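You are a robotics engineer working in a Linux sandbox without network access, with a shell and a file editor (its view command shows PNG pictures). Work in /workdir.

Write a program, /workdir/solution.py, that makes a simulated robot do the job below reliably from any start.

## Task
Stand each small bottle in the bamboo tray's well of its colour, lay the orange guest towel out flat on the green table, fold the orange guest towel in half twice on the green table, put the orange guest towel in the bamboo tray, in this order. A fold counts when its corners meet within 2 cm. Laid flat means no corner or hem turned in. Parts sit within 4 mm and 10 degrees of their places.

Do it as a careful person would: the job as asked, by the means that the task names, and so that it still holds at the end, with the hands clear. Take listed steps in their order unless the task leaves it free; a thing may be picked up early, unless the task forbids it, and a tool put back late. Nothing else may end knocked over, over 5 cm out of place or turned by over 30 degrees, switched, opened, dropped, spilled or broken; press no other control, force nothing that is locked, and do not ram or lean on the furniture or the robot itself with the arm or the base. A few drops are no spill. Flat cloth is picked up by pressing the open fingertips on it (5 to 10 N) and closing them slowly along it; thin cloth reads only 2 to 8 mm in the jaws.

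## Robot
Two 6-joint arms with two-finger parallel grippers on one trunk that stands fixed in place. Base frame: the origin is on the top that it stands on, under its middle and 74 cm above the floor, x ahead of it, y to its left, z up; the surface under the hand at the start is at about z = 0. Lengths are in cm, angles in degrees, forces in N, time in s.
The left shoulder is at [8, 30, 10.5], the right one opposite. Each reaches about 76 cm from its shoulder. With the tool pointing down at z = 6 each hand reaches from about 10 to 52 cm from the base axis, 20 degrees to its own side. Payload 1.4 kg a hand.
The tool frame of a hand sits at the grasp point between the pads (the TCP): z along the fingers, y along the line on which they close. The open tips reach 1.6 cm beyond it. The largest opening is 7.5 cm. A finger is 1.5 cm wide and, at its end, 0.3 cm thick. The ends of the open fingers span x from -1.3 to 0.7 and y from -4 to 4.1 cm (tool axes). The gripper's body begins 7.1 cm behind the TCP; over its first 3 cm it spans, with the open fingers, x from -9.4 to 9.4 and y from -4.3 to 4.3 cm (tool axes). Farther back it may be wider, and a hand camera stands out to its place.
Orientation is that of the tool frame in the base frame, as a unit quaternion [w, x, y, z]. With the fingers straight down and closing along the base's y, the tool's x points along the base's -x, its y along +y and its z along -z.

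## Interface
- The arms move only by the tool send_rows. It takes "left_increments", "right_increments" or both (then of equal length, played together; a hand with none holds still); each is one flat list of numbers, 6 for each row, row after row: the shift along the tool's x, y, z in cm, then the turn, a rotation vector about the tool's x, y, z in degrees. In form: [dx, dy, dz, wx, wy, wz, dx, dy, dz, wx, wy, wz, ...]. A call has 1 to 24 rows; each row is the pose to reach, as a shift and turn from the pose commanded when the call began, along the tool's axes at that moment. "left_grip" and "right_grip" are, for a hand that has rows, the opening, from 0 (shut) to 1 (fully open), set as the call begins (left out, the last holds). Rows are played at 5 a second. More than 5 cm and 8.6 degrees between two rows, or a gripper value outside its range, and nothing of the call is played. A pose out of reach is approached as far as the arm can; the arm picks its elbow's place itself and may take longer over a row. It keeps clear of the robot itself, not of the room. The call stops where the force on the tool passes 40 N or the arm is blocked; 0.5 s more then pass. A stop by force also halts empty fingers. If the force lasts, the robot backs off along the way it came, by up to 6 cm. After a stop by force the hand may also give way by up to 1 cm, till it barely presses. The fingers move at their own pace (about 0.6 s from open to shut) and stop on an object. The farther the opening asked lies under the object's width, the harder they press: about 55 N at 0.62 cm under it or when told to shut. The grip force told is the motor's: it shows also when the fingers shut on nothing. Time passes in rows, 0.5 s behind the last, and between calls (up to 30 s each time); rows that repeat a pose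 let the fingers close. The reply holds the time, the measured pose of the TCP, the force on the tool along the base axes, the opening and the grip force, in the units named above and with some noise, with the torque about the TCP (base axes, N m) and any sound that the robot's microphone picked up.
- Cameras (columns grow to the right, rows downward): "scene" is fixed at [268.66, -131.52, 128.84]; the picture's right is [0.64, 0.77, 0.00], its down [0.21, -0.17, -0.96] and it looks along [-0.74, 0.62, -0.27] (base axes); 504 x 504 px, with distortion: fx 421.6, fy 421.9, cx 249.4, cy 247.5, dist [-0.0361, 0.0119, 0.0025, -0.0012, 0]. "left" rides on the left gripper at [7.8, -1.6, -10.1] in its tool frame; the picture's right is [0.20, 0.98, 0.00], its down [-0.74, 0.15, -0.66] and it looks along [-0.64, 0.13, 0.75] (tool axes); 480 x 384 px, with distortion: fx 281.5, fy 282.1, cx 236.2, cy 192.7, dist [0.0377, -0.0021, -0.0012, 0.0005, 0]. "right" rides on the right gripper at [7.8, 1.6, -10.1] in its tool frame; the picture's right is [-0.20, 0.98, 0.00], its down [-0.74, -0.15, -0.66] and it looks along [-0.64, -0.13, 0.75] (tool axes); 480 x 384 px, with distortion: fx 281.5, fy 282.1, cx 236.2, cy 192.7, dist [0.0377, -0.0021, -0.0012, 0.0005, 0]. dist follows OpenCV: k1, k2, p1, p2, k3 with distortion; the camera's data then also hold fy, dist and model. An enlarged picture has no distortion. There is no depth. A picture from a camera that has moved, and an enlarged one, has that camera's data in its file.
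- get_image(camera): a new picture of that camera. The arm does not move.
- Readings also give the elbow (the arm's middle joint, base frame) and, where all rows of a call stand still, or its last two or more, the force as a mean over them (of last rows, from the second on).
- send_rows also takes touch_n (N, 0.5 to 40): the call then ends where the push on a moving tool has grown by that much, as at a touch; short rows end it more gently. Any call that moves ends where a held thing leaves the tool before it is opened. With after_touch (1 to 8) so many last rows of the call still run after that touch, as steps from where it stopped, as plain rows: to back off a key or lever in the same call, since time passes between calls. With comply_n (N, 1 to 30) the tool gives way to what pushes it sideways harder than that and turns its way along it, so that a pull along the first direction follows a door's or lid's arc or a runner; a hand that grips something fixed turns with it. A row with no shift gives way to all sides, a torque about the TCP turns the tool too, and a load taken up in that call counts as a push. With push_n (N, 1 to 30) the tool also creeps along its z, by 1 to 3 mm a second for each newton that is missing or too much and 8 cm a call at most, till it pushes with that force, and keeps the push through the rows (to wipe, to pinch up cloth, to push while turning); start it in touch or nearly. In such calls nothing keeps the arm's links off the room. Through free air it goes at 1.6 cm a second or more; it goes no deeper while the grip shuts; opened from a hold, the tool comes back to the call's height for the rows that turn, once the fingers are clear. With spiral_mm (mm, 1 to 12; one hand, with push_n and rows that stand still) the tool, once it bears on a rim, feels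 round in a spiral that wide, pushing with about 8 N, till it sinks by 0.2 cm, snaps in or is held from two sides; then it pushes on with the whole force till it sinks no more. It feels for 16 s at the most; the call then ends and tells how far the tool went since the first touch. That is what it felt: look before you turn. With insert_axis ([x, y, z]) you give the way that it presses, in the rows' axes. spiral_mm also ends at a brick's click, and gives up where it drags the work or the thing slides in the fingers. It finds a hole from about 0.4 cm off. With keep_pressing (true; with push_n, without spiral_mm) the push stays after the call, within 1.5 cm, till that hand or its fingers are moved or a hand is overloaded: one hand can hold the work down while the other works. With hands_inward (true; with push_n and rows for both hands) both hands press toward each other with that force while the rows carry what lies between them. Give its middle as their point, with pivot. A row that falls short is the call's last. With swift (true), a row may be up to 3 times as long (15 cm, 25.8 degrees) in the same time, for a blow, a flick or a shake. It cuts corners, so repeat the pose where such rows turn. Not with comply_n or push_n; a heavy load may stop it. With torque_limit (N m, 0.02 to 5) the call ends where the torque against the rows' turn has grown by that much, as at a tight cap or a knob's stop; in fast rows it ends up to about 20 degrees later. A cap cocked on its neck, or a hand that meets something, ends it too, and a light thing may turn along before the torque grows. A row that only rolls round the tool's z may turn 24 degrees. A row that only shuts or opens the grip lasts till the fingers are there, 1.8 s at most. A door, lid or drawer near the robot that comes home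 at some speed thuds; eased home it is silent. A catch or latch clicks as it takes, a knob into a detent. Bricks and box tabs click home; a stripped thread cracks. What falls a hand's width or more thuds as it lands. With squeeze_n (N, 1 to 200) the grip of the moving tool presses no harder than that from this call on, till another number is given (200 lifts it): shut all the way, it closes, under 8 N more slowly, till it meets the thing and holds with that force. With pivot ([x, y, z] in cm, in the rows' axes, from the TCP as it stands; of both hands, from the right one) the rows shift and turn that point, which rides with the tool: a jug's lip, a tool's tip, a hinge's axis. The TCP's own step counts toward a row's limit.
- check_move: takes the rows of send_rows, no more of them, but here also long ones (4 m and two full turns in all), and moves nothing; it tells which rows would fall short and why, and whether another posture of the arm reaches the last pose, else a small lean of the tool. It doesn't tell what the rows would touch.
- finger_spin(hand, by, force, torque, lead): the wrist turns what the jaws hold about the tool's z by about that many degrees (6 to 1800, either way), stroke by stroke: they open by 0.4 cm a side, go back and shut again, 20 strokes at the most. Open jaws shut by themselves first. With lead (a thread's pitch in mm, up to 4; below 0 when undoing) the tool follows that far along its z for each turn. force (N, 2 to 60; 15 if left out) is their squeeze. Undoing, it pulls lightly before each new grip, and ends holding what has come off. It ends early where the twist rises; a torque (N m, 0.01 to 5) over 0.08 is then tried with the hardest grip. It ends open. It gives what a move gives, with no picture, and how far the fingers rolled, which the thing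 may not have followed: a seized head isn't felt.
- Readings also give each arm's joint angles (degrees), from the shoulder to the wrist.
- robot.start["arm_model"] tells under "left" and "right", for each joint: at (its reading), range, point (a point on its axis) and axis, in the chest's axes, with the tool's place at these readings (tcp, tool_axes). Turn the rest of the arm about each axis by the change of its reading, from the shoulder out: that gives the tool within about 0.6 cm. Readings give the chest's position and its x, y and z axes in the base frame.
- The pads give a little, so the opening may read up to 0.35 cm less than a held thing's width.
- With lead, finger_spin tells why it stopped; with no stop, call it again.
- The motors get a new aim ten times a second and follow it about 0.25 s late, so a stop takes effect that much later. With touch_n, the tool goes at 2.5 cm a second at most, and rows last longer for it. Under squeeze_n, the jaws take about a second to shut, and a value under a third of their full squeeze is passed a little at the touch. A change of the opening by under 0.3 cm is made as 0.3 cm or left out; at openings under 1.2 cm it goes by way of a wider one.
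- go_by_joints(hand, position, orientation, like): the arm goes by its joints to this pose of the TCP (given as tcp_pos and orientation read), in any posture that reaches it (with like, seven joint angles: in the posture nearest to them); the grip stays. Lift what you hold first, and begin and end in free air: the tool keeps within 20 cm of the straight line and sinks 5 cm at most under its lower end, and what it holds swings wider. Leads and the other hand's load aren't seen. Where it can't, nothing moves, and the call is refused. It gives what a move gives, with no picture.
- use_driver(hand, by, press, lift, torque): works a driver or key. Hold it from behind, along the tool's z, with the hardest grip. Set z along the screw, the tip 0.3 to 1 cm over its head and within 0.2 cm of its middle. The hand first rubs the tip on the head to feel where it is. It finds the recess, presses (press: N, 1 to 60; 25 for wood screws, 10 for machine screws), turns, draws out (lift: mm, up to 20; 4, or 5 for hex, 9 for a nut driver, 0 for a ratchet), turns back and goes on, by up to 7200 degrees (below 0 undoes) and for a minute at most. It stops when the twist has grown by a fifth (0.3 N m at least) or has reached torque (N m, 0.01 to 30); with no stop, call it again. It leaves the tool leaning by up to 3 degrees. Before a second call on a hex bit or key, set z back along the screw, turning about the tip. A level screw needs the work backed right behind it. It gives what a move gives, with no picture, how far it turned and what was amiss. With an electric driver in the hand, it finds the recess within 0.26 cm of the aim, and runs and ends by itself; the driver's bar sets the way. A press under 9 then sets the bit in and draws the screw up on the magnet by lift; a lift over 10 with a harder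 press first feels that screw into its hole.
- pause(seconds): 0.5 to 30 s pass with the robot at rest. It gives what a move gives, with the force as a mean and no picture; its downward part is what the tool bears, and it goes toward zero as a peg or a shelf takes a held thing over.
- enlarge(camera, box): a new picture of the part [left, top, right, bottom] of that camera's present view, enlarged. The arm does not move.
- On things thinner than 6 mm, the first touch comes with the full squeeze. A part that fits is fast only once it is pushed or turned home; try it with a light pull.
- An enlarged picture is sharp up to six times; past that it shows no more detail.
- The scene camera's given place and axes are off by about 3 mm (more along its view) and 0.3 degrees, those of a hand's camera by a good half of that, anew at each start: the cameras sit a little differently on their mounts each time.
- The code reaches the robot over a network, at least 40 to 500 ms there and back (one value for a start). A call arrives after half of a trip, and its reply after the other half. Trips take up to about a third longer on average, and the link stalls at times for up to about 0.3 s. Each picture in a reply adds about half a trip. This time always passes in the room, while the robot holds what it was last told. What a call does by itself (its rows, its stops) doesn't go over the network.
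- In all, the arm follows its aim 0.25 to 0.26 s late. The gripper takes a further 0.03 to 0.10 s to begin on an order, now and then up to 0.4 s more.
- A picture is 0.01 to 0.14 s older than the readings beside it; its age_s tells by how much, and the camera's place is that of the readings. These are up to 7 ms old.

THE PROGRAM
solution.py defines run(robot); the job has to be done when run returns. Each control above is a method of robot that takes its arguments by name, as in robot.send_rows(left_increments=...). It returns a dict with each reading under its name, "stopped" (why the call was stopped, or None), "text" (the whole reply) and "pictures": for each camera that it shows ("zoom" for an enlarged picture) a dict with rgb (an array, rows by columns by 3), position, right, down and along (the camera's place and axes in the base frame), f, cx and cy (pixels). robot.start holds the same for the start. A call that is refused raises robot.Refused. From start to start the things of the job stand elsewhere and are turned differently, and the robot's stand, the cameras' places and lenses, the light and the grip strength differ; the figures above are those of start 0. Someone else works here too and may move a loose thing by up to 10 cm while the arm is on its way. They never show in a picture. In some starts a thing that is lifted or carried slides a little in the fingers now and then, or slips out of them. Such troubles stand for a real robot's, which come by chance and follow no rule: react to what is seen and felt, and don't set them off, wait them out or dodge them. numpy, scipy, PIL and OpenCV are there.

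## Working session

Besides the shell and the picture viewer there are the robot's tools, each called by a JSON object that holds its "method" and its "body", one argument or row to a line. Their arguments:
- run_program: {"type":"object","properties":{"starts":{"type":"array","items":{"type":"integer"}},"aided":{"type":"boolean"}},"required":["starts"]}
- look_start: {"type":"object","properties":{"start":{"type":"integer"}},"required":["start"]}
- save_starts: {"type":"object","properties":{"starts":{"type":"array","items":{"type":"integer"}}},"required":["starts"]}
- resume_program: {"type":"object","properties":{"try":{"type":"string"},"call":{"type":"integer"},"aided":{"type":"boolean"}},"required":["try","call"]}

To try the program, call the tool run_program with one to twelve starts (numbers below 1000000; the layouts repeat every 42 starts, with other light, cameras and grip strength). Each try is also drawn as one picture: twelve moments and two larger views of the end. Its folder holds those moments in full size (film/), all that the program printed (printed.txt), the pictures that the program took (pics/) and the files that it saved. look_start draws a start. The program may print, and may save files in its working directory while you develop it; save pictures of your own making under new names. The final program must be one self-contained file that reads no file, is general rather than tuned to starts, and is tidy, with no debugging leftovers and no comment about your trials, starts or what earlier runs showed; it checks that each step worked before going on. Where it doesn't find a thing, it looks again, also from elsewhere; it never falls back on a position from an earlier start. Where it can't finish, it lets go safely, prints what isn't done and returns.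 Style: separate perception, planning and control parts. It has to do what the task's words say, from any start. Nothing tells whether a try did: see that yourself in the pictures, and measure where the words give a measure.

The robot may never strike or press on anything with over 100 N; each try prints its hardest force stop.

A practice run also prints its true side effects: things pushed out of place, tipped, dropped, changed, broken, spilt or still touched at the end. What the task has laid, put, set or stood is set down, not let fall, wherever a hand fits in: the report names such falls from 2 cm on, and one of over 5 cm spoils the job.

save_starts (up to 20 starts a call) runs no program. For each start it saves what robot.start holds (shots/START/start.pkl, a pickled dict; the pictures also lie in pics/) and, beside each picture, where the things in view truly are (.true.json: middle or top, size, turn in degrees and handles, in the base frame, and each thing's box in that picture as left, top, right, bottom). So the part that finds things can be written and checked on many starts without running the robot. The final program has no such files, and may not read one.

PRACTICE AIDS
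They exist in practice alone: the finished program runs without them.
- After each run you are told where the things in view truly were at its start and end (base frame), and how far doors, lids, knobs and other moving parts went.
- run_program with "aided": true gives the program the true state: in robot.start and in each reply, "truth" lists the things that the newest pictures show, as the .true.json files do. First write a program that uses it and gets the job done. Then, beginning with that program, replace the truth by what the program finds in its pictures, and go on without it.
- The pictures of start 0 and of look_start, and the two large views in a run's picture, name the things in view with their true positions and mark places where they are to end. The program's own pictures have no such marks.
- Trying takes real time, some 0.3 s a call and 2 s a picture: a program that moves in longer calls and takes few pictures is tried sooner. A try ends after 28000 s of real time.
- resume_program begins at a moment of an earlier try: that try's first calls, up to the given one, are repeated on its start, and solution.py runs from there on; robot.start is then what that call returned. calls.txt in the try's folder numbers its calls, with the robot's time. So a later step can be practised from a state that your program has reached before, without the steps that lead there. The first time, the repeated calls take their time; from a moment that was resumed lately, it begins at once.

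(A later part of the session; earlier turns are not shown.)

```bash
cd /workdir; cat src/40_control.py src/45_skills.py src/50_survey.py
```

```text
# ======================================================================================
# Control: paths played as rows, touching, gripping
# ======================================================================================

ROW_TURN, ROWS_PER_CALL = 7.2, 24
FAST, SLOW = 4.0, 1.5


class Motion:
    """Drives the arms in true poses, through their calibrated models."""

    def __init__(self, robot):
        self.robot = robot
        self.readings = robot.start
        self.arms = {hand: Arm(hand, robot.start) for hand in HANDS}

    def joints(self, hand):
        return self.arms[hand].read_joints(*tool_reading(self.readings, hand))

    def pose(self, hand):
        return self.arms[hand].pose(self.joints(hand))

    def width(self, hand):
        return self.readings[hand + "_width"]

    def force(self, hand):
        return np.array(self.readings.get(hand + "_mean force") or self.readings[hand + "_wrist_force"])

    def play(self, rows, grips=None, **options):
        """Plays up to 24 rows of joints a hand, from where the hands are; False if it was stopped."""
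        for hand, joints in rows.items():
            origin, frame = tool_reading(self.readings, hand)
            places, axes = self.arms[hand].read_pose(joints)
            steps = np.hstack([(places - origin) @ frame, to_rotvec(frame.T @ axes)])
            options[hand + "_increments"] = steps.ravel().tolist()
        for hand, opening in (grips or {}).items():
            options[hand + "_grip"] = float(np.clip(opening / FULL_OPENING, 0, 1))
        try:
            self.readings = self.robot.send_rows(**options)
        except self.robot.Refused as refusal:
            raise Setback(f"a move was refused: {refusal}") from None
        return not self.readings["stopped"]

    def follow(self, paths, pace=FAST, grips=None, **options):
        """Follows finely sampled joint paths together, at `pace` cm a row at most."""
        paths = {hand: resampled(path, 6 * len(path)) for hand, path in paths.items()}
        efforts = []
        for hand, path in paths.items():
            places, axes = self.arms[hand].read_pose(path)
            turns = norm(to_rotvec(np.swapaxes(axes[:-1], -1, -2) @ axes[1:]))
            efforts.append(np.maximum(norm(np.diff(places, axis=0)) / pace, turns / ROW_TURN))
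        progress = np.concatenate([[0], np.cumsum(np.max(efforts, axis=0) + 1e-9)])
        reached = 0.0
        while reached < progress[-1]:
            last = self.call_end(paths, progress, reached)
            count = int(np.ceil(last - reached)) + 2
            speeds = np.minimum(np.minimum(np.arange(1, count + 1), np.arange(count, 0, -1)), 3)
            marks = reached + np.cumsum([0, *speeds]) / speeds.sum() * (last - reached)
            rows = {}
            for hand, path in paths.items():
                joints = np.column_stack([np.interp(marks, progress, joint) for joint in path.T])
                rows[hand] = (joints + np.linspace(1, 0, count + 1)[:, None] ** 2 * (self.joints(hand) - joints[0]))[1:]
            if not self.play(rows, grips, **options):
                return False
            if any(norm(self.pose(hand)[0] - self.arms[hand].pose(joints[-1])[0]) > 3.5 for hand, joints in rows.items()):
                got = marks[1 + sum(joint_distance(joints, self.joints(hand)) for hand, joints in rows.items()).argmin()]
                if not reached + 1 < got < last:
                    return False
                last = got
            reached = last
        return True

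    def call_end(self, paths, progress, reached):
        """How far along the paths one call may go. The robot keeps each arm clear of where the other stood as it began."""
        end, then = progress[-1], np.searchsorted(progress, reached)
        if len(paths) == 2:
            first, second = (self.arms[hand].all_spheres(path[then:], self.width(hand)) for hand, path in paths.items())
            gaps = np.minimum(sphere_gap(first, second[0]), sphere_gap(first[0], second))
            tight = (gaps < np.minimum(1.5, sphere_gap(first, second) - 0.7)) & (progress[then:] > reached + 0.5)
            end = min(progress[then:][tight], default=end)
        calls = 1 + int((end - reached) / (ROWS_PER_CALL - 2))
        return end if calls == 1 else reached + (end - reached) / calls

    def line(self, hand, waypoints):
        """The joint path straight through (place, axes) waypoints; axes of None are kept."""
        place, axes = self.pose(hand)
        share = np.linspace(0, 1, 25)[1:, None]
        places, frames = [place[None]], [axes[None]]
        for goal, goal_axes in waypoints:
            goal_axes = axes if goal_axes is None else goal_axes
            places.append(place + share * (goal - place))
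            frames.append(axes @ from_rotvec(share * to_rotvec(axes.T @ goal_axes)))
            place, axes = goal, goal_axes
        return self.arms[hand].reach(np.concatenate(places), np.concatenate(frames))

    def glide(self, waypoints, pace=FAST, grips=None, **options):
        return self.follow({hand: self.line(hand, way) for hand, way in waypoints.items()}, pace, grips, **options)

    def shift(self, shifts, pace=SLOW, grips=None, **options):
        return self.glide({hand: [(self.pose(hand)[0] + by, None)] for hand, by in shifts.items()},
                          pace, grips, **options)

    def hold_still(self, hands, rows=3, grips=None, **options):
        return self.play({hand: np.tile(self.joints(hand), (rows, 1)) for hand in hands}, grips, **options)

    def set_jaws(self, grips, rows=3, **options):
        return self.hold_still(grips, rows, grips, **options)

    def settle(self, hand, place, axes, within=0.07):
        """Creeps up on a pose until the readings agree with it or something resists; gives the miss."""
        for _ in range(4):
            if norm(self.pose(hand)[0] - place) < within or norm(self.force(hand)) > 7:
                break
            self.glide({hand: [(place, axes)]}, SLOW)
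        return norm(self.pose(hand)[0] - place)


class Skills(Motion):
    """Moves that need a plan: travelling, looking, reaching down."""

    def __init__(self, robot):
        super().__init__(robot)
        self.cameras = {hand: Camera(self.arms[hand], robot.start["pictures"][hand]) for hand in HANDS}
        self.random = np.random.default_rng(0)

    def body(self, hand):
        return self.arms[hand].all_spheres(self.joints(hand), self.width(hand))

    def clearance(self, hand, floor=TRAVEL_FLOOR, **more):
        neighbour = self.body(OTHER[hand])
        return lambda joints: self.arms[hand].clearance(joints, neighbour=neighbour, floor=floor, **more)

    def rise(self, hand, height=HOVER):
        place = self.pose(hand)[0]
        if place[2] < height - 1:
            self.glide({hand: [(at_height(place, height), None)]})

    def travel(self, hand, goal, opening=None):
        """Takes an empty hand over everything on the table to a posture."""
        self.rise(hand)
        path = plan_travel(self.joints(hand), goal, self.clearance(hand), self.random)
        moved = self.follow({hand: path}, grips=None if opening is None else {hand: opening})
        if not moved or joint_distance(self.joints(hand), goal) > 15:
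            raise Setback(f"the {hand} arm was stopped on its way")

    def park(self, hand):
        """Draws an arm back to its own side."""
        try:
            self.travel(hand, parked(hand), FULL_OPENING)
        except Setback:
            self.unfold(hand)
            self.travel(hand, parked(hand), FULL_OPENING)

    def unfold(self, hand):
        """Frees an arm that has come too close to the robot: up, and away from its shoulder."""
        arm, joints = self.arms[hand], self.joints(hand)
        tries = joints + self.random.normal(size=(300, 6)) * 12
        tries = tries[(arm.joint_margin(tries) > 2) & (arm.pose(tries)[0][:, 2] > self.pose(hand)[0][2])]
        gaps = self.clearance(hand, 0.0)(np.linspace(joints, tries, 5)[1:]).sum(axis=0)
        if len(tries):
            self.follow({hand: np.linspace(joints, tries[gaps.argmax()], 12)}, SLOW)

    def snap(self, hand):
        return View(self.cameras[hand], self.robot.get_image(camera=hand)["pictures"][hand])

    def view_from(self, hand, joints):
        self.travel(hand, joints, FULL_OPENING)
        self.hold_still([hand], 1)
        return self.snap(hand)

    def viewpoints(self, hand, targets, distances, steepness):
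        """Postures to look from, with what each shows of the targets and how finely."""
        arm = self.arms[hand]
        joints = view_candidates(arm, targets, distances, steepness, self.clearance(hand), self.random)
        shown = visibility(self.cameras[hand], joints, targets, hiding=self.body(OTHER[hand]))
        return joints, shown, sharpness(arm, joints, targets)

# ======================================================================================
# The job
# ======================================================================================


def persist(step, attempts, recover=None):
    """Runs a step until it works out, with a recovery before each new attempt."""
    for attempt in range(attempts):
        try:
            if attempt and recover:
                recover()
            return step()
        except Setback as setback:
            if attempt == attempts - 1:
                raise
            print(f"Trying again: {setback}.")


class Scene:
    """What the robot knows of the table, and the looking that keeps it up to date."""

    def __init__(self, skills):
        self.skills = skills
        self.table = self.tray = None
        self.bottles = {}

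    def blocks(self, without=None):
        bottles = [bottle.block() for colour, bottle in self.bottles.items() if colour != without]
        clutter = self.table.clutter
        if without is not None and not self.bottles[without].stands:
            clutter = clutter.without(self.bottles[without].block(), 5.5)
        return [clutter, self.tray.block] + bottles

    def is_seated(self, colour):
        bottle = self.bottles[colour]
        return bottle.stands and norm(bottle.foot - at_height(self.tray.wells[colour], TRAY_FLOOR)) < 0.9

    def cover(self, hand, cells, most, distances=(35, 60)):
        """Views by one hand that together show as many of these points as they can."""
        joints, shown, fineness = self.skills.viewpoints(hand, cells, distances, 45)
        shown &= fineness > 0.3
        views = []
        while len(views) < most and shown.sum(axis=1).max(initial=0) > len(cells) / 80:
            best = (shown.sum(axis=1) / len(cells) - joint_distance(joints, self.skills.joints(hand)) / 6000).argmax()
            views.append(self.skills.view_from(hand, joints[best]))
            shown = shown & ~shown[best]
        return views

    def scan(self):
        """Views of the whole workspace, each arm covering its own side."""
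        views = []
        for hand in HANDS:
            cells = at_height(np.mgrid[6:66:4, -8:72:4].reshape(2, -1).T * [1, SIDE[hand]], 0)
            views += self.cover(hand, cells[norm(cells - self.skills.arms[hand].base) > 14], 5)
            self.skills.park(hand)
        return views

    def study(self, hand, places, count, distances, steepness):
        """Views of some points from very different postures."""
        joints, shown, _ = self.skills.viewpoints(hand, places, distances, steepness)
        if not shown.any():
            return []
        share = shown.mean(axis=1)
        postures = diverse(joints[share >= 0.8 * share.max()], count, self.skills.joints(hand))
        return [self.skills.view_from(hand, posture) for posture in postures]

    def survey(self):
        """Finds the wells and the bottles, calibrates both arms on them and maps the table."""
        arms = list(self.skills.arms.values())
        scan = self.scan()
        sightings = [sighting for view in scan for sighting in sight_landmarks(view)]
        places = agreed_places(sightings)
        groups = [np.array([place for name, place in places.items() if name[0] == kind]) for kind in ("well", "cap")]
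        if not all(len(group) for group in groups):
            raise Setback("the wells or the bottles are not to be seen")
        for hand in HANDS:
            near, far = sorted(groups, key=lambda group: -SIDE[hand] * group[:, 1].mean())
            views = self.study(hand, near, 9, (18, 40), 45) + self.study(hand, far, 2, (28, 50), 35)
            sightings += [sighting for view in views for sighting in sight_landmarks(view)]
            self.skills.park(hand)
        places, misses = calibrate(arms, sightings)
        if np.mean(misses < 3) < 0.8 or len(places) < 2 * len(COLOURS):
            raise Setback("the views of the wells and the bottles do not agree")
        self.bottles = {colour: bottle_under(places["cap", colour]) for colour in COLOURS}
        self.tray = Tray({colour: places["well", colour] for colour in COLOURS}, scan)
        self.table = TableMap(scan)

    def sight_wells(self, views, reach):
        """Pairs of where a well was and where its ring, or the bottle in it, shows now."""
        pairs = []
        for view, (colour, well) in itertools.product(views, self.tray.wells.items()):
            seen = find_well(view, colour, well, reach, 0.45)
            if seen is None and self.is_seated(colour):
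                seen = find_cap(view, colour, TRAY_FLOOR + BOTTLE_HEIGHT, well, reach + 1)
            if seen is not None:
                pairs.append((well[:2], seen[:2]))
        return np.array(pairs).reshape(-1, 2, 2)

    def find_tray(self):
        """Looks for the row of wells again; bottles that stand in it have moved with it."""
        seated = [colour for colour in COLOURS if self.is_seated(colour)]
        for spread in (5, 12):
            wells = np.array(list(self.tray.wells.values()))
            hand = nearest_hand(wells.mean(axis=0))
            around = (wells[[0, -1], None] + at_height(spread * direction(np.arange(0, 360, 90)), 0)).reshape(-1, 3)
            views = self.study(hand, np.vstack([wells, around]), 3, (22, 45), 50)
            self.skills.park(hand)
            move = fit_plane_move(self.sight_wells(views, 13))
            if move is not None:
                self.tray = Tray({colour: at_height(move(well), TRAY_TOP) for colour, well in self.tray.wells.items()}, views)
                self.bottles.update({colour: Bottle(at_height(self.tray.wells[colour], TRAY_FLOOR), UP) for colour in seated})
                return
        raise Setback("the wells are not to be seen")

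    def find_bottle(self, colour, scan):
        """Looks for a bottle where it last was, then wherever its colour shows."""
        last = self.bottles[colour].point(GRIP_HEIGHT)
        patches = [place for view in scan for place in view.patches(colour, 3.0, 25)]
        places = [last] + sorted(patches, key=lambda place: norm(place - last))
        for _ in range(4):
            if not places:
                break
            place, hand = places[0], nearest_hand(places[0])
            targets = np.vstack([plane_grid(place, 4, 4, z).reshape(-1, 3) for z in (0, BOTTLE_HEIGHT)])
            views = self.study(hand, targets, 4, (20, 36), 58)
            self.skills.park(hand)
            bottle = views and (find_standing_bottle(views, colour, place) or find_lying_bottle(views, colour, place))
            if bottle:
                self.bottles[colour] = bottle
                return
            places = [other for other in places if norm((other - place)[:2]) > 6]
        raise Setback(f"the {colour} bottle is not to be seen")

    def review(self):
        """Maps the table anew and looks for the tray and for each bottle that is not where it was."""
        scan = self.scan()
        self.table = TableMap(scan)
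        self.find_tray()
        for colour, bottle in self.bottles.items():
            caps = [find_cap(view, colour, bottle.cap[2], bottle.cap, 2.0) for view in scan if bottle.stands]
            if not self.is_seated(colour) and not any(cap is not None and norm(cap - bottle.cap) < 0.5 for cap in caps):
                self.find_bottle(colour, scan)

    def map_middle(self):
        """Maps the table between the arms anew, with second looks at what has not shown."""
        views, cells = [], at_height(np.mgrid[8:64:2, -50:51:2].reshape(2, -1).T, 0)
        cells = cells[(self.table.inside(cells) > -1) | (cells[:, 0] < 30)]
        for most in (3, 2, 1):
            for hand in HANDS:
                own = cells[cells[:, 1] * SIDE[hand] > -4]
                if len(own) > 5:
                    views += self.cover(hand, own, most)
                    self.skills.park(hand)
            self.table = TableMap(views)
            cells = self.table.unseen[::5]
            cells = cells[(cells[:, 0] > 13) & (np.abs(cells[:, 1]) < 45) & (self.tray.side_distance(cells) > 0)]
        return views
```

```bash
cd /workdir; cat src/55_bottles.py src/22_map.py src/24_outline.py
```

```text
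class BottleWork:
    """Brings the bottles into their wells, handing them over on the table where need be."""

    def __init__(self, skills, scene):
        self.skills, self.scene = skills, scene
        self.hand = self.colour = self.held = self.origin = self.first_view = None

    def clearance(self, opening=BOTTLE_OPENING, floor=-0.8, **more):
        return self.skills.clearance(self.hand, floor, blocks=self.scene.blocks(self.colour), opening=opening, **more)

    def foot(self):
        place, axes = self.skills.pose(self.hand)
        return place + axes @ self.held.foot

    def grips_bottle(self):
        return 1.6 < self.skills.width(self.hand) < 3.3

    def pick(self, hand, colour):
        """Takes a bottle by its body, after a last look from just above it."""
        self.hand, self.colour = hand, colour
        skills, arm, bottle = self.skills, self.skills.arms[hand], self.scene.bottles[colour]
        axes = arm.pose(plan_bottle_grip(arm, bottle, self.clearance()))[1]
        skills.travel(hand, arm.reach(at_height(bottle.point(GRIP_HEIGHT), HOVER), axes), BOTTLE_OPENING)
        if bottle.stands:
            cap = find_cap(skills.snap(hand), colour, bottle.cap[2], bottle.cap, 3.0)
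            if cap is None or norm(cap - bottle.cap) > 1.5:
                raise Setback(f"the {colour} bottle is not where it was")
            bottle = self.scene.bottles[colour] = bottle_under(cap)
        grip = bottle.point(GRIP_HEIGHT)
        moved = skills.glide({hand: [(grip + 4.5 * UP, axes), (grip, axes)]}, SLOW)
        if not moved or skills.settle(hand, grip, axes, 0.15) > 0.7:
            raise Setback(f"something is in the way of the {colour} bottle")
        skills.set_jaws({hand: 0}, 4)
        if not self.grips_bottle():
            raise Setback(f"the jaws missed the {colour} bottle")
        self.held = bottle_in_hand(bottle, *skills.pose(hand))
        self.origin = bottle.foot if bottle.stands else None
        self.first_view = skills.snap(hand)

    def move(self, path, pace):
        if not self.skills.follow({self.hand: path}, pace) or not self.grips_bottle():
            self.scene.bottles[self.colour] = Bottle(self.foot(), UP)
            raise Setback(f"the {self.colour} bottle did not get there")

    def move_foot(self, foot, axes):
        self.move(self.skills.line(self.hand, [(foot - axes @ self.held.foot, axes)]), SLOW)

    def check_hold(self):
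        """Looks at the held bottle; if it has slid, the hold is corrected and the step given up."""
        view = self.skills.snap(self.hand)
        slide = measure_slide(self.first_view, view, self.held)
        if slide is None or abs(slide) > 0.22 or self.skills.width(self.hand) < 2.45:
            self.held = Bottle(self.held.point(-3.0 if slide is None else -slide), self.held.axis)
            raise Setback(f"the {self.colour} bottle has slid in the jaws")
        return view

    def swing_over(self, goal):
        """Turns a bottle that lay on the table, in the air, until it is just above its place."""
        skills, arm = self.skills, self.skills.arms[self.hand]
        self.move_foot(self.foot() + 4 * UP, skills.pose(self.hand)[1])
        place, axes = arm.pose(goal)
        clearance = self.clearance(3.6, 0.0, load=bottle_spheres(self.held))
        self.move(plan_travel(skills.joints(self.hand), arm.reach(place + 2.5 * UP, axes), clearance, skills.random), 3.0)

    def carry(self, foot, check_before=None):
        """Carries the bottle to just above a point; gives the tool's axes for standing it there.

        Before it passes over the block `check_before`, its hold is checked.
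        """
        skills, arm = self.skills, self.skills.arms[self.hand]
        goal = plan_standing(arm, self.held, foot, self.clearance(3.6))
        if (skills.pose(self.hand)[1] @ self.held.axis)[2] < 0.8:
            self.swing_over(goal)
            return arm.pose(goal)[1]
        blocks = self.scene.blocks(self.colour) + [self.scene.table.heap]
        path = plan_carry(arm, skills.joints(self.hand), goal, self.held, blocks, self.clearance(3.6))
        first = 0 if check_before is None else (check_before.side_distance(arm.pose(path)[0]) < 4).argmax()
        if first > 8:
            self.move(path[:first + 1], 3.0)
            self.check_hold()
            path = path[first:]
        self.move(path, 3.0)
        return arm.pose(goal)[1]

    def let_go(self, opening):
        self.skills.set_jaws({self.hand: opening})
        self.held = None
        self.skills.rise(self.hand)

    def set_down(self, foot, check=True):
        axes = self.carry(foot)
        if check and not looks_bare(self.check_hold(), foot):
            raise Setback("something lies where the bottle was to stand")
        self.move_foot(foot + 0.8 * UP, axes)
        if axes[2, 2] < -0.9:
            self.skills.hold_still([self.hand], 8 if check else 16, push_n=4)
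        else:
            self.move_foot(foot, axes)
        self.scene.bottles[self.colour] = Bottle(at_height(self.foot(), foot[2]), UP)
        self.let_go(BOTTLE_OPENING)

    def stand_up(self):
        """Stands up a bottle that lay, or at least lays it down the way that allows it."""
        skills, arm = self.skills, self.skills.arms[self.hand]
        spot = self.bare_spot([self.hand], self.foot())
        try:
            plan_standing(arm, self.held, spot, self.clearance(3.6))
        except Setback:
            place, axes = arm.pose(goal := plan_lying(arm, self.held, at_height(spot, 1.9), self.clearance()))
            self.swing_over(goal)
            skills.glide({self.hand: [(place, axes)]}, SLOW)
            self.scene.bottles[self.colour] = Bottle(self.foot(), axes @ self.held.axis)
            self.let_go(BOTTLE_OPENING)
            raise Setback(f"the {self.colour} bottle had to be turned first") from None
        self.set_down(spot, check=False)

    def insert(self):
        """Stands the held bottle in its well, and checks by depth and by sight that it is in."""
        skills, scene, hand, colour = self.skills, self.scene, self.hand, self.colour
        well = scene.tray.wells[colour]
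        axes = self.carry(well, scene.tray.block)
        self.move_foot(well + 2.4 * UP, axes)
        pairs = scene.sight_wells([self.check_hold()], 1.0)
        if not len(pairs):
            raise Setback("the wells are not where they were")
        was, seen = pairs[norm(pairs[:, 0] - well[:2]).argmin()]
        well = well + at_height(seen - was, 0)
        for width in (4, 8):
            skills.settle(hand, well + 0.6 * UP - axes @ self.held.foot, axes)
            skills.hold_still([hand], 12, push_n=6, spiral_mm=width)
            if self.foot()[2] < TRAY_TOP - 0.6:
                break
        else:
            raise Setback(f"the {colour} bottle does not go into its well")
        skills.hold_still([hand], 4, push_n=4)
        self.let_go(3.8)
        cap = find_cap(skills.snap(hand), colour, TRAY_FLOOR + BOTTLE_HEIGHT, well, 2.5)
        scene.bottles[colour] = Bottle(well, UP) if cap is None else bottle_under(cap)
        if not scene.is_seated(colour):
            raise Setback(f"the {colour} bottle does not stand in its well")

    def bare_spot(self, hands, near):
        blocks = self.scene.blocks(self.colour) + [self.scene.table.heap]
        return plan_bare_spot([self.skills.arms[hand] for hand in hands], self.scene.table, blocks, near)

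    def pick_with_either(self, colour):
        """Takes the bottle with the hand nearer to it, or else with the other one."""
        hand = nearest_hand(self.scene.bottles[colour].foot)
        self.hand, self.colour = hand, colour
        try:
            plan_bottle_grip(self.skills.arms[hand], self.scene.bottles[colour], self.clearance())
        except Setback:
            hand = OTHER[hand]
        self.pick(hand, colour)

    def bring(self, colour):
        skills, scene = self.skills, self.scene
        if scene.is_seated(colour):
            return
        well, bottle = scene.tray.wells[colour], scene.bottles[colour]
        placer = nearest_hand(scene.tray.centre)
        if not bottle.stands:
            self.pick_with_either(colour)
            self.stand_up()
            skills.park(self.hand)
        if norm((scene.bottles[colour].foot - skills.arms[placer].base)[:2]) > EASY_REACH:
            self.pick_with_either(colour)
            self.set_down(self.bare_spot(HANDS, well))
            skills.park(self.hand)
        self.pick(placer, colour)
        self.insert()
        skills.park(placer)

    def free_hands(self):
        """Puts back a bottle that is still held and draws both arms back."""
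        if self.held is not None and self.grips_bottle():
            self.skills.shift({self.hand: max(TRAY_TOP + 1 - self.foot()[2], 0.1) * UP})
            self.set_down(self.bare_spot(HANDS, self.foot()) if self.origin is None else self.origin, check=False)
        self.held = None
        for hand in sorted(HANDS, key=lambda hand: hand != self.hand):
            self.skills.set_jaws({hand: max(self.skills.width(hand), BOTTLE_OPENING)})
            self.skills.park(hand)

    def recover(self):
        self.free_hands()
        self.scene.review()

    def run(self):
        side = SIDE[nearest_hand(self.scene.tray.centre)]
        for colour in sorted(COLOURS, key=lambda colour: -side * self.scene.tray.wells[colour][1]):
            persist(lambda: self.bring(colour), 7, self.recover)


MAP_STEP, MAP_ORIGIN = 0.5, np.array([-6.0, -84.0])
MAP_CELLS = at_height(MAP_ORIGIN + np.moveaxis(np.indices((150, 345)), 0, -1) * MAP_STEP, 0)


def round_kernel(radius):
    return cv2.getStructuringElement(cv2.MORPH_ELLIPSE, (2 * radius + 1, 2 * radius + 1))


def closed(mask, radius):
    return cv2.morphologyEx(mask.astype(np.uint8), cv2.MORPH_CLOSE, round_kernel(radius)) > 0


def opened(mask, radius):
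    return cv2.morphologyEx(mask.astype(np.uint8), cv2.MORPH_OPEN, round_kernel(radius)) > 0


def largest_part(mask):
    labels, count = ndimage.label(mask)
    return labels == 1 + np.bincount(labels.ravel())[1:].argmax() if count else mask


def distance_from(mask, step=MAP_STEP):
    """A function that gives the level distance of points from the marked cells; negative inside."""
    field = np.full(mask.shape, 99.0)
    if mask.any():
        field = (ndimage.distance_transform_edt(~mask) - ndimage.distance_transform_edt(mask) + mask - 0.5) * step

    def lookup(points):
        cells = (np.asarray(points)[..., :2] - MAP_ORIGIN) / step
        return ndimage.map_coordinates(field, cells.reshape(-1, 2).T, order=1, mode="nearest").reshape(cells.shape[:-1])

    return lookup


class TableMap:
    """The table from above: what is bare, what the towel covers and where other things stand."""

    def __init__(self, views):
        bare, seen = np.zeros((2,) + MAP_CELLS.shape[:2], bool)
        towel, bamboo = np.zeros((2,) + bare.shape)
        for view in views:
            rays = view.pose[0] - MAP_CELLS
            steep = rays[..., 2] / norm(rays) > 0.45
            bare |= steep & (view.sample(view.mask("table"), MAP_CELLS) > 0.9)
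            seen |= steep & (view.sample(view.lit, MAP_CELLS) > 0.9)
            towel += steep * view.sample(view.mask("towel"), MAP_CELLS)
            bamboo += steep * view.sample(view.mask("bamboo"), MAP_CELLS)
        self.towel = largest_part(opened((towel > 0.5 + bamboo) & ~bare, 2))
        free = closed(opened(closed(bare | self.towel, 2), 4), 2)
        top = np.zeros(free.shape, np.uint8)
        cv2.fillConvexPoly(top, cv2.convexHull(cv2.findNonZero(free.astype(np.uint8))), 1)
        self.room = distance_from(~free)
        self.inside = distance_from(top == 0)
        self.clutter = Block(TRAY_TOP, distance_from(opened((top > 0) & ~free, 2)))
        self.heap = Block(7.0, distance_from(self.towel))
        self.unseen = MAP_CELLS[(top > 0) & ~free & ~seen]


class Tray:
    """The bamboo tray, placed by its row of wells; `along` points from the wells to the bed."""

    def __init__(self, wells, views):
        self.wells = dict(wells)
        places = np.array(list(wells.values()))[:, :2]
        middle = places.mean(axis=0)
        sides = np.outer([1, -1], across(np.linalg.svd(places - middle)[2][0]))
        probes = at_height(middle + sides[:, None] * np.arange(5, 25)[:, None], TRAY_FLOOR)
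        self.along = sides[sum(view.sample(view.mask("bamboo"), probes).sum(axis=1) for view in views).argmax()]
        self.centre = middle + WELL_ROW_OFFSET * self.along
        self.bed = self.centre + BED_OFFSET * self.along
        self.block = Block(TRAY_TOP, self.side_distance)

    def local(self, points):
        return (points[..., :2] - self.centre) @ np.column_stack([self.along, across(self.along)])

    def side_distance(self, points):
        beyond = np.abs(self.local(points)) - [TRAY_LENGTH / 2, TRAY_WIDTH / 2]
        return norm(np.maximum(beyond, 0)) + np.minimum(beyond.max(axis=-1), 0)


def looks_bare(view, spot):
    points = plane_grid(spot, 2.5, 0.5, 0)
    return view.sample(view.mask("towel") + view.mask("bamboo") / 5, points).mean() < 0.08


def fit_plane_move(pairs):
    """The turn and shift on which most (before, after) pairs of points agree, as a function, or None."""
    def fitted(before, after):
        before, after = before @ [1, 1j], after @ [1, 1j]
        twist = np.exp(1j * np.angle(np.sum((after - after.mean()) * np.conj(before - before.mean()))))

        def move(points):
            moved = (points[..., :2] @ [1, 1j] - before.mean()) * twist + after.mean()
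            return np.stack([moved.real, moved.imag], -1)

        return move

    votes = [norm(fitted(*np.stack(two, 1))(pairs[:, 0]) - pairs[:, 1]) < 0.5
             for two in itertools.combinations(pairs, 2) if norm(two[0][0] - two[1][0]) > 6]
    agreed = pairs[max(votes, key=np.sum, default=np.zeros(len(pairs), bool))]
    return fitted(agreed[:, 0], agreed[:, 1]) if len(agreed) > 3 else None


FINE_STEP = 0.2
FINE_CELLS = MAP_ORIGIN + np.moveaxis(np.indices((375, 841)), 0, -1) * FINE_STEP


@dataclass
class Corner:
    """A corner of the outline: its edges' directions, how far they run straight, and how unlike the cloth's own it is."""
    tip: np.ndarray
    edges: np.ndarray
    runs: np.ndarray
    doubt: float


@dataclass
class Sheet(Site):
    """A rectangle of cloth: its size along and across its heading, and its corners by (end, side), each 1 or -1."""
    size: np.ndarray
    corners: dict
    raggedness: float

    def measures(self, length, width, tolerance):
        """Is it a neat rectangle of this size?"""
        tips = np.array([corner.tip for corner in self.corners.values()]).reshape(2, 2, 2)
        errors = np.concatenate([norm(tips[0] - tips[1]) - length, norm(tips[:, 0] - tips[:, 1]) - width])
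        return np.abs(errors).max() < tolerance and self.raggedness < tolerance


def ideal_sheet(centre, yaw, size):
    frame, axes = Site(centre, yaw), direction(yaw + np.array([0, 90]))
    corners = {key: Corner(frame.point(*np.multiply(key, size) / 2)[:2], -np.array(key)[:, None] * axes, np.array(size), 0.0)
               for key in itertools.product((1, -1), repeat=2)}
    return Sheet(centre, yaw, np.array(size), corners, 0.0)


def fit_line(points):
    """A point on the line, its direction from the first point to the last, and the points' scatter."""
    middle = points.mean(axis=0)
    _, spreads, axes = np.linalg.svd(points - middle, full_matrices=False)
    return middle, axes[0] * np.sign(axes[0] @ (points[-1] - points[0])), spreads[1] / np.sqrt(len(points))


def straight_run(points):
    """How far a line of points stays near its chord."""
    offsets = points - points[0]
    for end in range(len(points) - 1, 0, -2):
        if np.abs(offsets[:end] @ across(unit(offsets[end]))).max() < 0.5 + end * FINE_STEP / 40:
            return norm(offsets[end])
    return 0.0


class Outline:
    """The towel's shape from above: what some view shows as cloth and none as the table or the tray."""

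    def __init__(self, views, table, layers=1):
        self.views, self.layers = views, layers
        levels = [at_height(FINE_CELLS, TOWEL_THICKNESS * (layer - 0.5)) for layer in {1, min(layers, 2)}]
        cloth = np.max([view.sample(view.mask("towel"), levels[0]) for view in views], axis=0) > 0.5
        ground = np.max([view.sample(view.mask("ground") + view.mask("bamboo"), cells) for view in views for cells in levels], axis=0) > 0.5
        self.mask = ndimage.binary_fill_holes(largest_part(opened(cloth & ~ground & (table.inside(FINE_CELLS) > -3), 1)))
        self.area = self.mask.sum() * FINE_STEP ** 2
        if self.area < 40:
            raise Setback("the towel is not to be seen")
        self.outside = distance_from(self.mask, FINE_STEP)
        self.from_ground = distance_from(ground, FINE_STEP)
        border = max(cv2.findContours(self.mask.astype(np.uint8), cv2.RETR_EXTERNAL, cv2.CHAIN_APPROX_NONE)[0], key=len)
        border = ndimage.gaussian_filter1d(MAP_ORIGIN + border[:, 0, ::-1] * FINE_STEP, 1.0, axis=0, mode="wrap")
        self.border = evenly_spaced(border, int(norm(np.diff(border, axis=0)).sum() / FINE_STEP))
        self.hidden = self.border[self.from_ground(self.border) > 1.0]
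        self.corners = sorted(self.find_corners(), key=lambda corner: corner.doubt)

    def find_corners(self, span=15):
        before, after = np.roll(self.border, span, axis=0), np.roll(self.border, -span, axis=0)
        pointedness = (unit(before - self.border) * unit(after - self.border)).sum(axis=1)
        peaks = pointedness == ndimage.maximum_filter1d(pointedness, span + 2, mode="wrap")
        for index in np.flatnonzero(peaks & (pointedness > -0.72) & (self.outside((before + after) / 2) < 0)):
            sides = [self.border[(index + sign * np.arange(260)) % len(self.border)] for sign in (-1, 1)]
            middles, edges, scatters = map(np.array, zip(*(fit_line(side[4:22]) for side in sides)))
            apex = middles[0] + edges[0] * np.linalg.lstsq(edges.T, middles[1] - middles[0], rcond=None)[0][0]
            bluntness = norm(apex - self.border[index])
            unseen = np.mean([self.from_ground(side[:22]) > 0.7 for side in sides])
            doubt = abs(np.degrees(np.arcsin(edges[0] @ edges[1]))) / 12 + max(bluntness - 0.3, 0) / 0.3 + scatters.sum() / 0.15 + 4 * unseen
            yield Corner(apex if bluntness < 0.7 else self.border[index], edges, np.array([straight_run(side) for side in sides]), doubt)

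    def sheet(self, yaw):
        """The rectangle that fits the outline, headed within 45 degrees of a yaw."""
        centre, _, tilt = cv2.minAreaRect(self.border.astype(np.float32))
        frame = Site(np.array(centre), yaw + wrap(4 * (tilt - yaw)) / 4)
        corners = {}
        for key in itertools.product((1, -1), repeat=2):
            furthest = self.border[(frame.local(self.border) @ key).argmax()]
            edges = -np.array(key)[:, None] * direction(frame.yaw + np.array([0, 90]))
            corners[key] = min(self.corners + [Corner(furthest, edges, np.zeros(2), 9.0)],
                               key=lambda corner: 5 * norm(corner.tip - furthest) + corner.doubt)
        tips = np.array([corner.tip for corner in corners.values()])
        along, sideways = np.transpose(list(corners)) @ tips / 2
        polygon = tips[[0, 1, 3, 2]].astype(np.float32)
        raggedness = max(abs(cv2.pointPolygonTest(polygon, point, True)) for point in self.border[::3].tolist())
        return Sheet(tips.mean(axis=0), heading(along - across(sideways)), norm(np.array([along, sideways])), corners, raggedness)

    def border_near(self, point):
        distances = norm(self.border - point[:2])
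        return self.border[distances < distances.min() + 4.0][::2]

    def shift_to(self, later, point, guess, reach):
        """How far the border round a point has moved in a later outline."""
        shifts = plane_grid(guess, reach, FINE_STEP / 2, 0).reshape(-1, 3)[:, :2]
        moved = shifts[:, None] + self.border_near(point)
        misfits = np.minimum(np.abs(later.outside(moved)) + np.maximum(later.from_ground(moved) - 0.8, 0), 1).mean(axis=1)
        best = (misfits + 0.15 * norm(shifts - guess) / reach).argmin()
        if not misfits[best] < 0.55:
            raise Setback("the towel is not where it was")
        return shifts[best]
```

```bash
cd /workdir; cat exp/common.py exp/tw.py exp/e5.py exp/e20.py exp/e25.py; cat sim.py t40.py lm.py build.sh
```

```text
# ---------------- dev helpers
import time,pickle,os,sys
np.set_printoptions(precision=2,suppress=True,linewidth=170)
class Dev:
    def __init__(s,robot,m=None):
        s.r=robot;s.t0=time.time();s.truth=robot.start.get('truth')
        if 'left' not in robot.start.get('pictures',{}) or 'right' not in robot.start.get('pictures',{}):
            P={}
            for h in HANDS: r=robot.get_image(camera=h);P[h]=r['pictures'][h]
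            robot.start=dict(robot.pause(seconds=0.5));robot.start['pictures']=P
        s.m=m or Motion(robot)
    def say(s,tag,*hands):
        l=s.m.readings
        for h in hands or HANDS:
            p,R=s.m.pose(h);print(f"{tag} {h[0]} t={l['clock']:.0f} p={p} z={R[:,2]} F={s.m.force(h)} w={l[h+'_width']} g={l[h+'_grip_force']} {l['stopped'] or ''}",flush=True)
    def zoom(s,c=(33,0,8),half=36):
        k=s.sc=getattr(s,'sc',None) or s.r.start['pictures'].get('scene') or s.r.get_image(camera='scene')['pictures']['scene']
        X=np.array([k['right'],k['down'],k['along']])@(np.array(c)-k['position']);u=X[:2]/X[2]*k['f']+[k['cx'],k['cy']];r=half/X[2]*k['f']
        r=s.r.enlarge(camera='scene',box=[int(v) for v in np.clip([u[0]-r,u[1]-r,u[0]+r,u[1]+r],0,503)])
        if r.get('truth'): s.truth=r['truth']
    def pic(s,h):
        r=s.r.get_image(camera=h)
        if r.get('truth'): s.truth=r['truth']
        return r['pictures'][h]
    def towel(s,tag='',**kw):
        s.zoom(**kw)
        for o in s.truth or []:
            if 'towel' in o['name']:
                C=np.array(o['own_corners']);print(tag,'TOWEL',o['own_corners'],'top',o['top_z'],'open',o['lies_open'],'edges',norm(C-np.roll(C,-1,0)),flush=True);return C
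    def goq(s,goals):
        s.m.follow({h:np.linspace(s.m.joints(h),q,40) for h,q in goals.items()})
    def pinch(s,T,opening=3.5,push=7,look=False,above=4):
        """T: hand -> (xy, axes)"""
        m=s.m
        m.glide({h:[(at_height(p,2+above),R)] for h,(p,R) in T.items()},grips={h:opening for h in T})
        m.shift({h:-UP*(above-1.5) for h in T});s.say('near',*T)
        m.hold_still(T,10,push_n=push);s.say('push',*T)
        if look:[s.pic(h) for h in T]
        m.set_jaws({h:0 for h in T},6,push_n=push);s.say('shut',*T)
REST=np.array([0,-5,95,85,0,0.])
class Tap:
    def __init__(s,r): s.r=r;s.log=[];s.start=r.start;s.Refused=r.Refused;s.n=0;s.truth=None;s.trace=[]
    def __getattr__(s,n):
        f=getattr(s.r,n)
        def g(**k):
            r=f(**k);s.n+=1
            if r.get('truth'): s.truth=r['truth']
            if n=='get_image' and k['camera']!='scene': s.log.append((k['camera'],{'pictures':r['pictures'],'truth':r.get('truth'),'n':s.n}))
            if 'clock' in r: s.trace.append((s.n,n,k,{a:b for a,b in r.items() if a not in('pictures','truth','text')}))
            if r.get('stopped') and 'sank and' not in r['stopped']: print('STOPPED',s.n,r['stopped'][:90])
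            return r
        return g
    def save(s): pickle.dump((dict(s.start),s.log),open('log.pkl','wb'));pickle.dump(s.trace,open('trace.pkl','wb'))

def save_state(k,sc,name='state.pkl'):
    pickle.dump(dict(errors={h:k.arms[h].errors for h in HANDS},wells=sc.tray.wells,along=sc.tray.along,bottles={c:(b.foot,b.axis) for c,b in sc.bottles.items()}),open(name,'wb'))
def restore(robot,run):
    """Skills and Scene of an earlier run, for a resumed program"""
    start,log=pickle.load(open(f'/workdir/runs/{run}/log.pkl','rb'));st=pickle.load(open(f'/workdir/runs/{run}/state.pkl','rb'))
    now=robot.pause(seconds=0.5);robot.start=start;k=Skills(robot);k.readings=now
    for h in HANDS:k.arms[h].set_errors(st['errors'][h])
    sc=Scene(k);scan=[View(k.cameras[h],r['pictures'][h]) for h,r in log[:10]]
    sc.table=TableMap(scan);sc.tray=Tray(st['wells'],scan);sc.tray.__init__(st['wells'],scan);sc.bottles={c:Bottle(*b) for c,b in st['bottles'].items()}
    save_state(k,sc);return k,sc
def guarded(f):
    def run(robot):
        import traceback
        robot=Tap(robot)
        try: f(robot)
        except Exception as e: print('FAILED',robot.n,repr(e),[f'{t.name}:{t.lineno}' for t in traceback.extract_tb(e.__traceback__)][1:])
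        finally: robot.save()
    return run

import glob
A=np.array
CAL={17:'021_start17',26:'021_start26',32:'021_start32',14:'023_start14',1:'023_start1',39:'023_start39',3:'020_start3',8:'020_start8'}
def boot(robot,n=None):
    """Skills, Scene, Dev with a calibration saved earlier for the same start (n: for resumed programs)"""
    if n is None:
        for n,run in CAL.items():
            st=pickle.load(open(f'/workdir/shots/{n}/start.pkl','rb'))
            if norm(A(st['pictures']['scene']['position'])-robot.start['pictures']['scene']['position'])<0.01: break
        else: raise Exception('no calibration')
    k,sc=restore(robot,CAL[n]);d=Dev(robot,k);d.n=n
    return k,sc,d
def over(k,h,c,dist=(38,55),spread=(22,15)):
    T=at_height(A(c)[:2]+np.mgrid[-1:2,-1:2].reshape(2,-1).T*spread,0)
    J,shown,f=k.viewpoints(h,T,dist,55)
    return k.view_from(h,J[(shown.sum(1)+f.min(1)*2-joint_distance(J,k.joints(h))/300).argmax()])
def grab(k,d,T,opening=3.5,push=7,look=False):
    """T: hand -> (xy, yaw)"""
    P={}
    for h,(p,yaw) in T.items():
        arm=k.arms[h];q=arm.reach(at_height(p,3.0),tool_axes(yaw));R=arm.pose(q)[1]
        if k.pose(h)[0][2]>9 and norm(k.pose(h)[0][:2]-p[:2])>8: k.travel(h,arm.reach(at_height(p,HOVER),R),opening)
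        P[h]=(p,R)
    d.pinch(P,opening,push,look,above=5)
def draw(o,name,marks=(),site=None):
    c=o.border.mean(0);g=plane_grid(c,32,.125,.3)[::-1,::-1]
    best=max(o.views,key=lambda v:v.sample(v.mask('towel'),at_height(FINE_CELLS[o.mask][::50],.3)).sum())
    im=np.ascontiguousarray((np.clip(best.sample(best.image,g),0,1)*255).astype(np.uint8))
    px=lambda p:np.round(np.stack([(c[1]+32-A(p)[...,1])*8,(c[0]+32-A(p)[...,0])*8],-1)).astype(np.int32)
    for p in px(o.border[::3]):
        if 0<=p.min() and p.max()<513: im[p[1],p[0]]=(0,0,255)
    for q in o.corners[:8]:
        cv2.circle(im,tuple(px(q.tip).tolist()),4,(255,255,255),1);cv2.putText(im,f'{q.doubt:.1f} {q.runs[0]:.0f}/{q.runs[1]:.0f}',tuple((px(q.tip)+[5,-4]).tolist()),0,.4,(255,255,255),1)
    for i,p in enumerate(marks): cv2.putText(im,str(i),tuple((px(p)+[-4,4]).tolist()),0,.45,(0,0,0),2)
    if site: cv2.polylines(im,[px(site.point(A([22,22,-22,-22]),A([14.5,-14.5,-14.5,14.5])))],True,(0,255,255),1)
    os.makedirs('pics',exist_ok=True);cv2.imwrite(f'pics/o_{name}.png',im[...,::-1])
def corners(robot):
    for o in robot.truth or []:
        if 'towel' in o['name']: return A(o['own_corners']),o
    return np.zeros((4,3)),dict(lies_open=0,top_z=0)
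def show(robot,W,tag):
    C,o=corners(robot);draw(W.outline,f'{robot.n:03d}_{tag}',C,W.site)
    print(tag,'n',robot.n,'C',C.tolist(),'open',o['lies_open'],'top',o['top_z'],'area',round(W.outline.area),flush=True);return C
SITES={17:(A([36.,0]),0),14:(A([36,-5.]),0),3:(A([36.,0]),0),8:(A([36.,-1]),0),1:(A([36.,-2]),3),26:(A([35.,-4]),0),32:(A([39.,-18]),-3),39:(A([35.,15]),0)}
def wboot(robot,n=None):
    k,sc,d=boot(robot,n);W=TowelWork(k,sc);sc.bottles.update({c+'2':Bottle(at_height(w,TRAY_FLOOR),UP) for c,w in sc.tray.wells.items()});W.site=Site(*SITES[d.n]);return k,sc,d,W
def nearest(o,p): return min(o.corners,key=lambda c:norm(c.tip-A(p)[:2]))
def both(d): [d.pic(h) for h in HANDS]

def sheet_line(W,yaw=None):
    S=W.outline.sheet(W.site.yaw if yaw is None else yaw);print('  sheet',S.centre,round(S.yaw,1),S.size,[(c.tip.round(1).tolist(),round(float(c.doubt),1)) for c in S.corners.values()],'rag',round(S.raggedness,1),flush=True);return S
def trace_work(W,d,zoom=True,pics=False,cy=None):
    """prints after takes, carries and releases"""
    k=W.skills
    def wrapm(name,after):
        f=getattr(W,name)
        def g(*a,**kw):
            r=None
            try: r=f(*a,**kw);return r
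            finally: after(r)
        setattr(W,name,g)
    def st(tag): print(' ',tag,d.r.n,*(f"{h[0]} {W.tips(h).round(1)} w{k.width(h)}" for h in W.held),flush=True)
    def tw(tag):
        if zoom: d.towel('   '+tag,c=(34,W.site.centre[1] if cy is None else cy,6),half=24)
    def shut(r):
        st('shut')
        if pics:[d.pic(h) for h in W.held]
    wrapm('shut',shut);wrapm('shift_seen',lambda r:print('  shift',r));wrapm('tension',lambda r:print('  T',round(W.span(),1),np.round(r,1),end=''))
    if zoom: wrapm('carry',lambda r:(st('carry'),tw('')))
    wrapm('let_go',lambda r:tw('open'))

def hook(W,name,after,before=None):
    f=getattr(W,name)
    def g(*a,**kw):
        if before: before(*a,**kw)
        r=f(*a,**kw);after(r);return r
    setattr(W,name,g)
def trace_spread(robot,W,d,verbose=False):
    k=W.skills;st={'C':np.zeros((4,3)),'stage':0}
    def looked(o):
        C,t=corners(robot);st['C']=C;st['open']=t['lies_open'];draw(W.outline,f'{robot.n:03d}',C,W.site)
    def reviewed(stage):
        C=st['C'];o=W.outline;S=W.sheet();was=st['stage'];st['stage']=stage
        print(f" n{robot.n} t{k.readings['clock']:.0f} S{was}>{stage} {st['open']} sz {S.size.round(1)} rag {S.raggedness:.1f}",end='')
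        if was:
            L=S.local(C);two=W.expected[1]==2;i=np.argsort(C[:,2]+10*(L[:,1]>0)*two);D=norm(C[:,None,:2]-C[:,:2]);E=W.expected[0]
            off=L[i[[1,3]]]-L[i[[0,2]]] if two else L[i[1:]]-L[i[0]]
            print(f' at {S.centre.round()} {S.yaw:.0f} err {E.local(S.centre).round()} {S.yaw-E.yaw:.0f} off',*('(%.1f %.1f)'%tuple(p) for p in off),'d',np.sort(D,1)[:,1].max().round(1) if two else D.max().round(1),end='')
            d.zoom(c=(*S.centre,2),half=17)
        print(flush=True)
    def chosen(G):
        print(' ',*(f"c{norm(st['C'][:,:2]-p.point).argmin()}+{norm(st['C'][:,:2]-p.point).min():.0f}" for h,(p,q) in G.items()),end=' ')
    def stretched(span):
        print(f'span {span:.1f}',end='')
        if verbose: d.zoom(c=(42,W.site.centre[1],22),half=32)
    def folded(fold,grips):
        print(f'  fold pull {fold.pull:.0f}',end=' ')
    def shifted(s):
        if st['stage']: print(s.round(1),end='')
    hook(W,'look',looked);hook(W,'review',reviewed);hook(W,'choose_corners',chosen);hook(W,'stretch',stretched);hook(W,'fold',lambda r:0,folded);hook(W,'shift_seen',shifted)
    hook(W,'prepare',lambda r:print('site',W.site.centre,W.site.yaw));hook(W,'shut',lambda r:print('w',*(k.width(h) for h in W.held),end=' '))

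def which(robot):
    k=robot.get_image(camera='scene')['pictures']['scene']
    for n in CAL:
        st=pickle.load(open(f'/workdir/shots/{n}/start.pkl','rb'))
        if norm(A(st['pictures']['scene']['position'])-k['position'])<0.01: return n
def snapper(robot,W,d,S):
    def snap(tag,hands=None):
        hands=list(W.held) if hands is None else hands
        C,_=corners(robot);c=np.mean([W.tips(h) for h in hands],0) if hands else C.mean(0)
        d.zoom(c=at_height(c,max(c[2]-8,3)),half=22);C,o=corners(robot)
        f=lambda P:' '.join('(%.1f %.1f %.1f)'%(*S.local(p),p[2]) for p in P)
        print(f'   {tag} {robot.n} C',f(C),'|',f([W.tips(h) for h in hands]),'d %.1f'%norm(C[:,None,:2]-C[:,:2]).max(),o['lies_open'],flush=True)
    return snap
def top_view(W,d,hand='left'):
    W.expected=ideal_sheet(W.scene.tray.bed,heading(W.scene.tray.along),SHEET_SIZES[3]),4
    W.review(3)
@guarded
def run(robot):
    k=Skills(robot);sc=Scene(k)
    persist(sc.survey,3);print('surveyed',robot.n,k.readings['clock']);save_state(k,sc)
    BottleWork(k,sc).run();print('bottles done',robot.n,k.readings['clock']);save_state(k,sc)
TOWEL_MOVES=9
@guarded
def run(robot):
    k,sc,d,W=wboot(robot);trace_spread(robot,W,d)
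    W.run();print('DONE')
def phases(robot,W,d):
    k=W.skills;st={}
    def snap(tag):
        S=st['S'];d.zoom(c=(*W.expected[0].centre,4),half=26);C,_=corners(robot)
        f=lambda P:' '.join('(%.1f %.1f %.1f)'%(*S.local(p),p[2]) for p in P)
        print(f'   {tag} {robot.n} C',f(C),'|',f([W.tips(h) for h in st['h']]),flush=True)
    def begin(grips,**kw): st['S']=W.sheet();st['h']=list(grips);snap('pre  ');print('   pinch',*(st['S'].local(p.point).round(1) for p,q in grips.values()),*(yaw_and_slant(k.arms[h].pose(q)[1]).round() for h,(p,q) in grips.items()))
    hook(W,'take',lambda r:snap('taken'),begin);hook(W,'carry',lambda r:snap('carry'));hook(W,'let_go',lambda r:snap('open '))
@guarded
def run(robot):
    k,sc,d,W=wboot(robot,which(robot));trace_spread(robot,W,d);phases(robot,W,d)
    W.site=Site(*{1:(A([36,-2.5]),0),8:(A([36,-1.5]),0),3:(A([36.5,0]),0),14:(A([37.5,-4.5]),0),26:(A([33.5,-1.5]),0),17:(A([35,0.]),0)}[d.n])
    W.expected=ideal_sheet(W.site.centre,W.site.yaw,SHEET_SIZES[1]),1
    stage=W.review(0)
    for i in range(5):
        (0,W.halve,W.quarter,W.stow)[stage]();stage=W.review(stage)
        if stage in (0,4): break
    print('DONE')
"""offline scene from the true layout"""
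from fake import *
import lay
def fake_scene(n):
    L=lay.layout(n);cells=MAP_CELLS[...,:2]
    def box(c,w,l,yaw):
        q=np.abs(Site(A(c[:2],float),yaw).local(cells));return (q[...,0]<w/2)&(q[...,1]<l/2)
    top=box(L['table'],69,119,0);b,g=L['bam'],L['grey']
    stuff=box(b['centre'],*b['size'][:2],b['yaw'])|box(g['centre'],*g['size'][:2],g['yaw'])|box((6,30),7,20,0)|box((6,-30),7,20,0)|(norm(cells)<7)
    T=TableMap.__new__(TableMap);T.room=distance_from(~top|stuff);T.inside=distance_from(~top);T.clutter=Block(TRAY_TOP,distance_from(top&stuff))
    al=direction(b['yaw']-90);al*=np.sign(al[0]);tr=Tray.__new__(Tray);tr.along=al;tr.centre=A(b['centre'][:2]);tr.bed=tr.centre+BED_OFFSET*al;tr.block=Block(TRAY_TOP,tr.side_distance)
    tr.wells={c:at_height(tr.centre-14*al+across(al)*4.1*(i-2),2.6) for i,c in enumerate(COLOURS)}
    k=Fake();sc=Scene(k);sc.table,sc.tray=T,tr;sc.bottles={c:Bottle(at_height(w,.6),UP) for c,w in tr.wells.items()};sc.mask=top*1+stuff;sc.find_tray=lambda:0
    return k,sc
def canvas(sc,title=''):
    im=np.ascontiguousarray(A([[40,40,40],[150,175,140],[200,140,60]],np.uint8)[sc.mask][::-1,::-1][:,25:-45]);im=cv2.resize(im,None,fx=1.2,fy=1.2)
    cv2.putText(im,title,(2,12),0,.42,(255,255,255),1);return im
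def px(P): P=A(P);return np.round(np.stack([(344-25-(P[...,1]+84)*2)*1.2,(149-(P[...,0]+6)*2)*1.2],-1)).astype(np.int32)
def poly(im,P,col,closed=False): cv2.polylines(im,[px(P)],closed,col,1)
def outline(S,size): return S.point(A([1,1,-1,-1])*size[0]/2,A([1,-1,-1,1])*size[1]/2)
from sim import *
class FW(TowelWork):
    def shift_seen(s,hand,point,guess=np.zeros(2),reach=2): return guess
    def sheet(s): return s.S
    def take(s,grips,exact=True):
        super().take(grips,exact);s.note+=' ['+' '.join('%s%d/%d'%(h[0],*np.round([y[0],norm(y[1:])])) for h in grips for y in [yaw_and_slant(s.skills.pose(h)[1])])
    def carry(s,ways,*a,**k):
        super().carry(ways,*a,**k)
        for h,p in s.skills.log[-1].items(): poly(s.im,fingertips(*s.skills.arms[h].pose(p)),(0,0,255) if h=='left' else (0,0,0))
    def let_go(s,away):
        s.note+=' >'+'/'.join('%d'%norm(yaw_and_slant(s.skills.pose(h)[1])[1:]) for h in s.held)+']';super().let_go(away)
for n in eval(sys.argv[1]):
    t=time.time();k,sc=fake_scene(n);W=FW(k,sc);S=W.site=plan_site(k.arms.values(),sc.table);W.note=f'{n} {S.centre} {S.yaw}'
    W.S=ideal_sheet(S.centre,S.yaw,SHEET_SIZES[1]);W.im=canvas(sc,W.note);stage=1
    try:
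        for i in range(5):
            poly(W.im,outline(W.S,W.S.size),[0,(255,60,0),(255,255,0),(255,255,255)][stage],True)
            [0,W.halve,W.quarter,W.stow][stage]();W.S=W.expected[0];W.note+=f' {W.S.centre.round()} {W.S.yaw:.0f}'
            for h in HANDS: k.q[h]=parked(h)
            k.w=dict.fromkeys(HANDS,.4)
            if stage==3: break
            stage={2:2,4:3}[W.expected[1]]
    except Setback as e: W.note+=f' FAIL{stage} {e}'
    print(W.note,f'{time.time()-t:.0f}s',flush=True);cv2.imwrite(f'view/L{n:02d}.png',W.im[...,::-1])
import sys,cv2
from mont import mont
L=eval(sys.argv[1]);mont([cv2.resize(cv2.imread(f'view/L{n:02d}.png'),None,fx=1.3,fy=1.3)[...,::-1] for n in L],4,'view/m.png')
#!/bin/bash
# build.sh [dev files...] : concatenates the sources (and dev files) into solution.py
cd /workdir; cat src/[0-9]*.py "$@" > solution.py; python3 -c "import ast;ast.parse(open('solution.py').read())"
```

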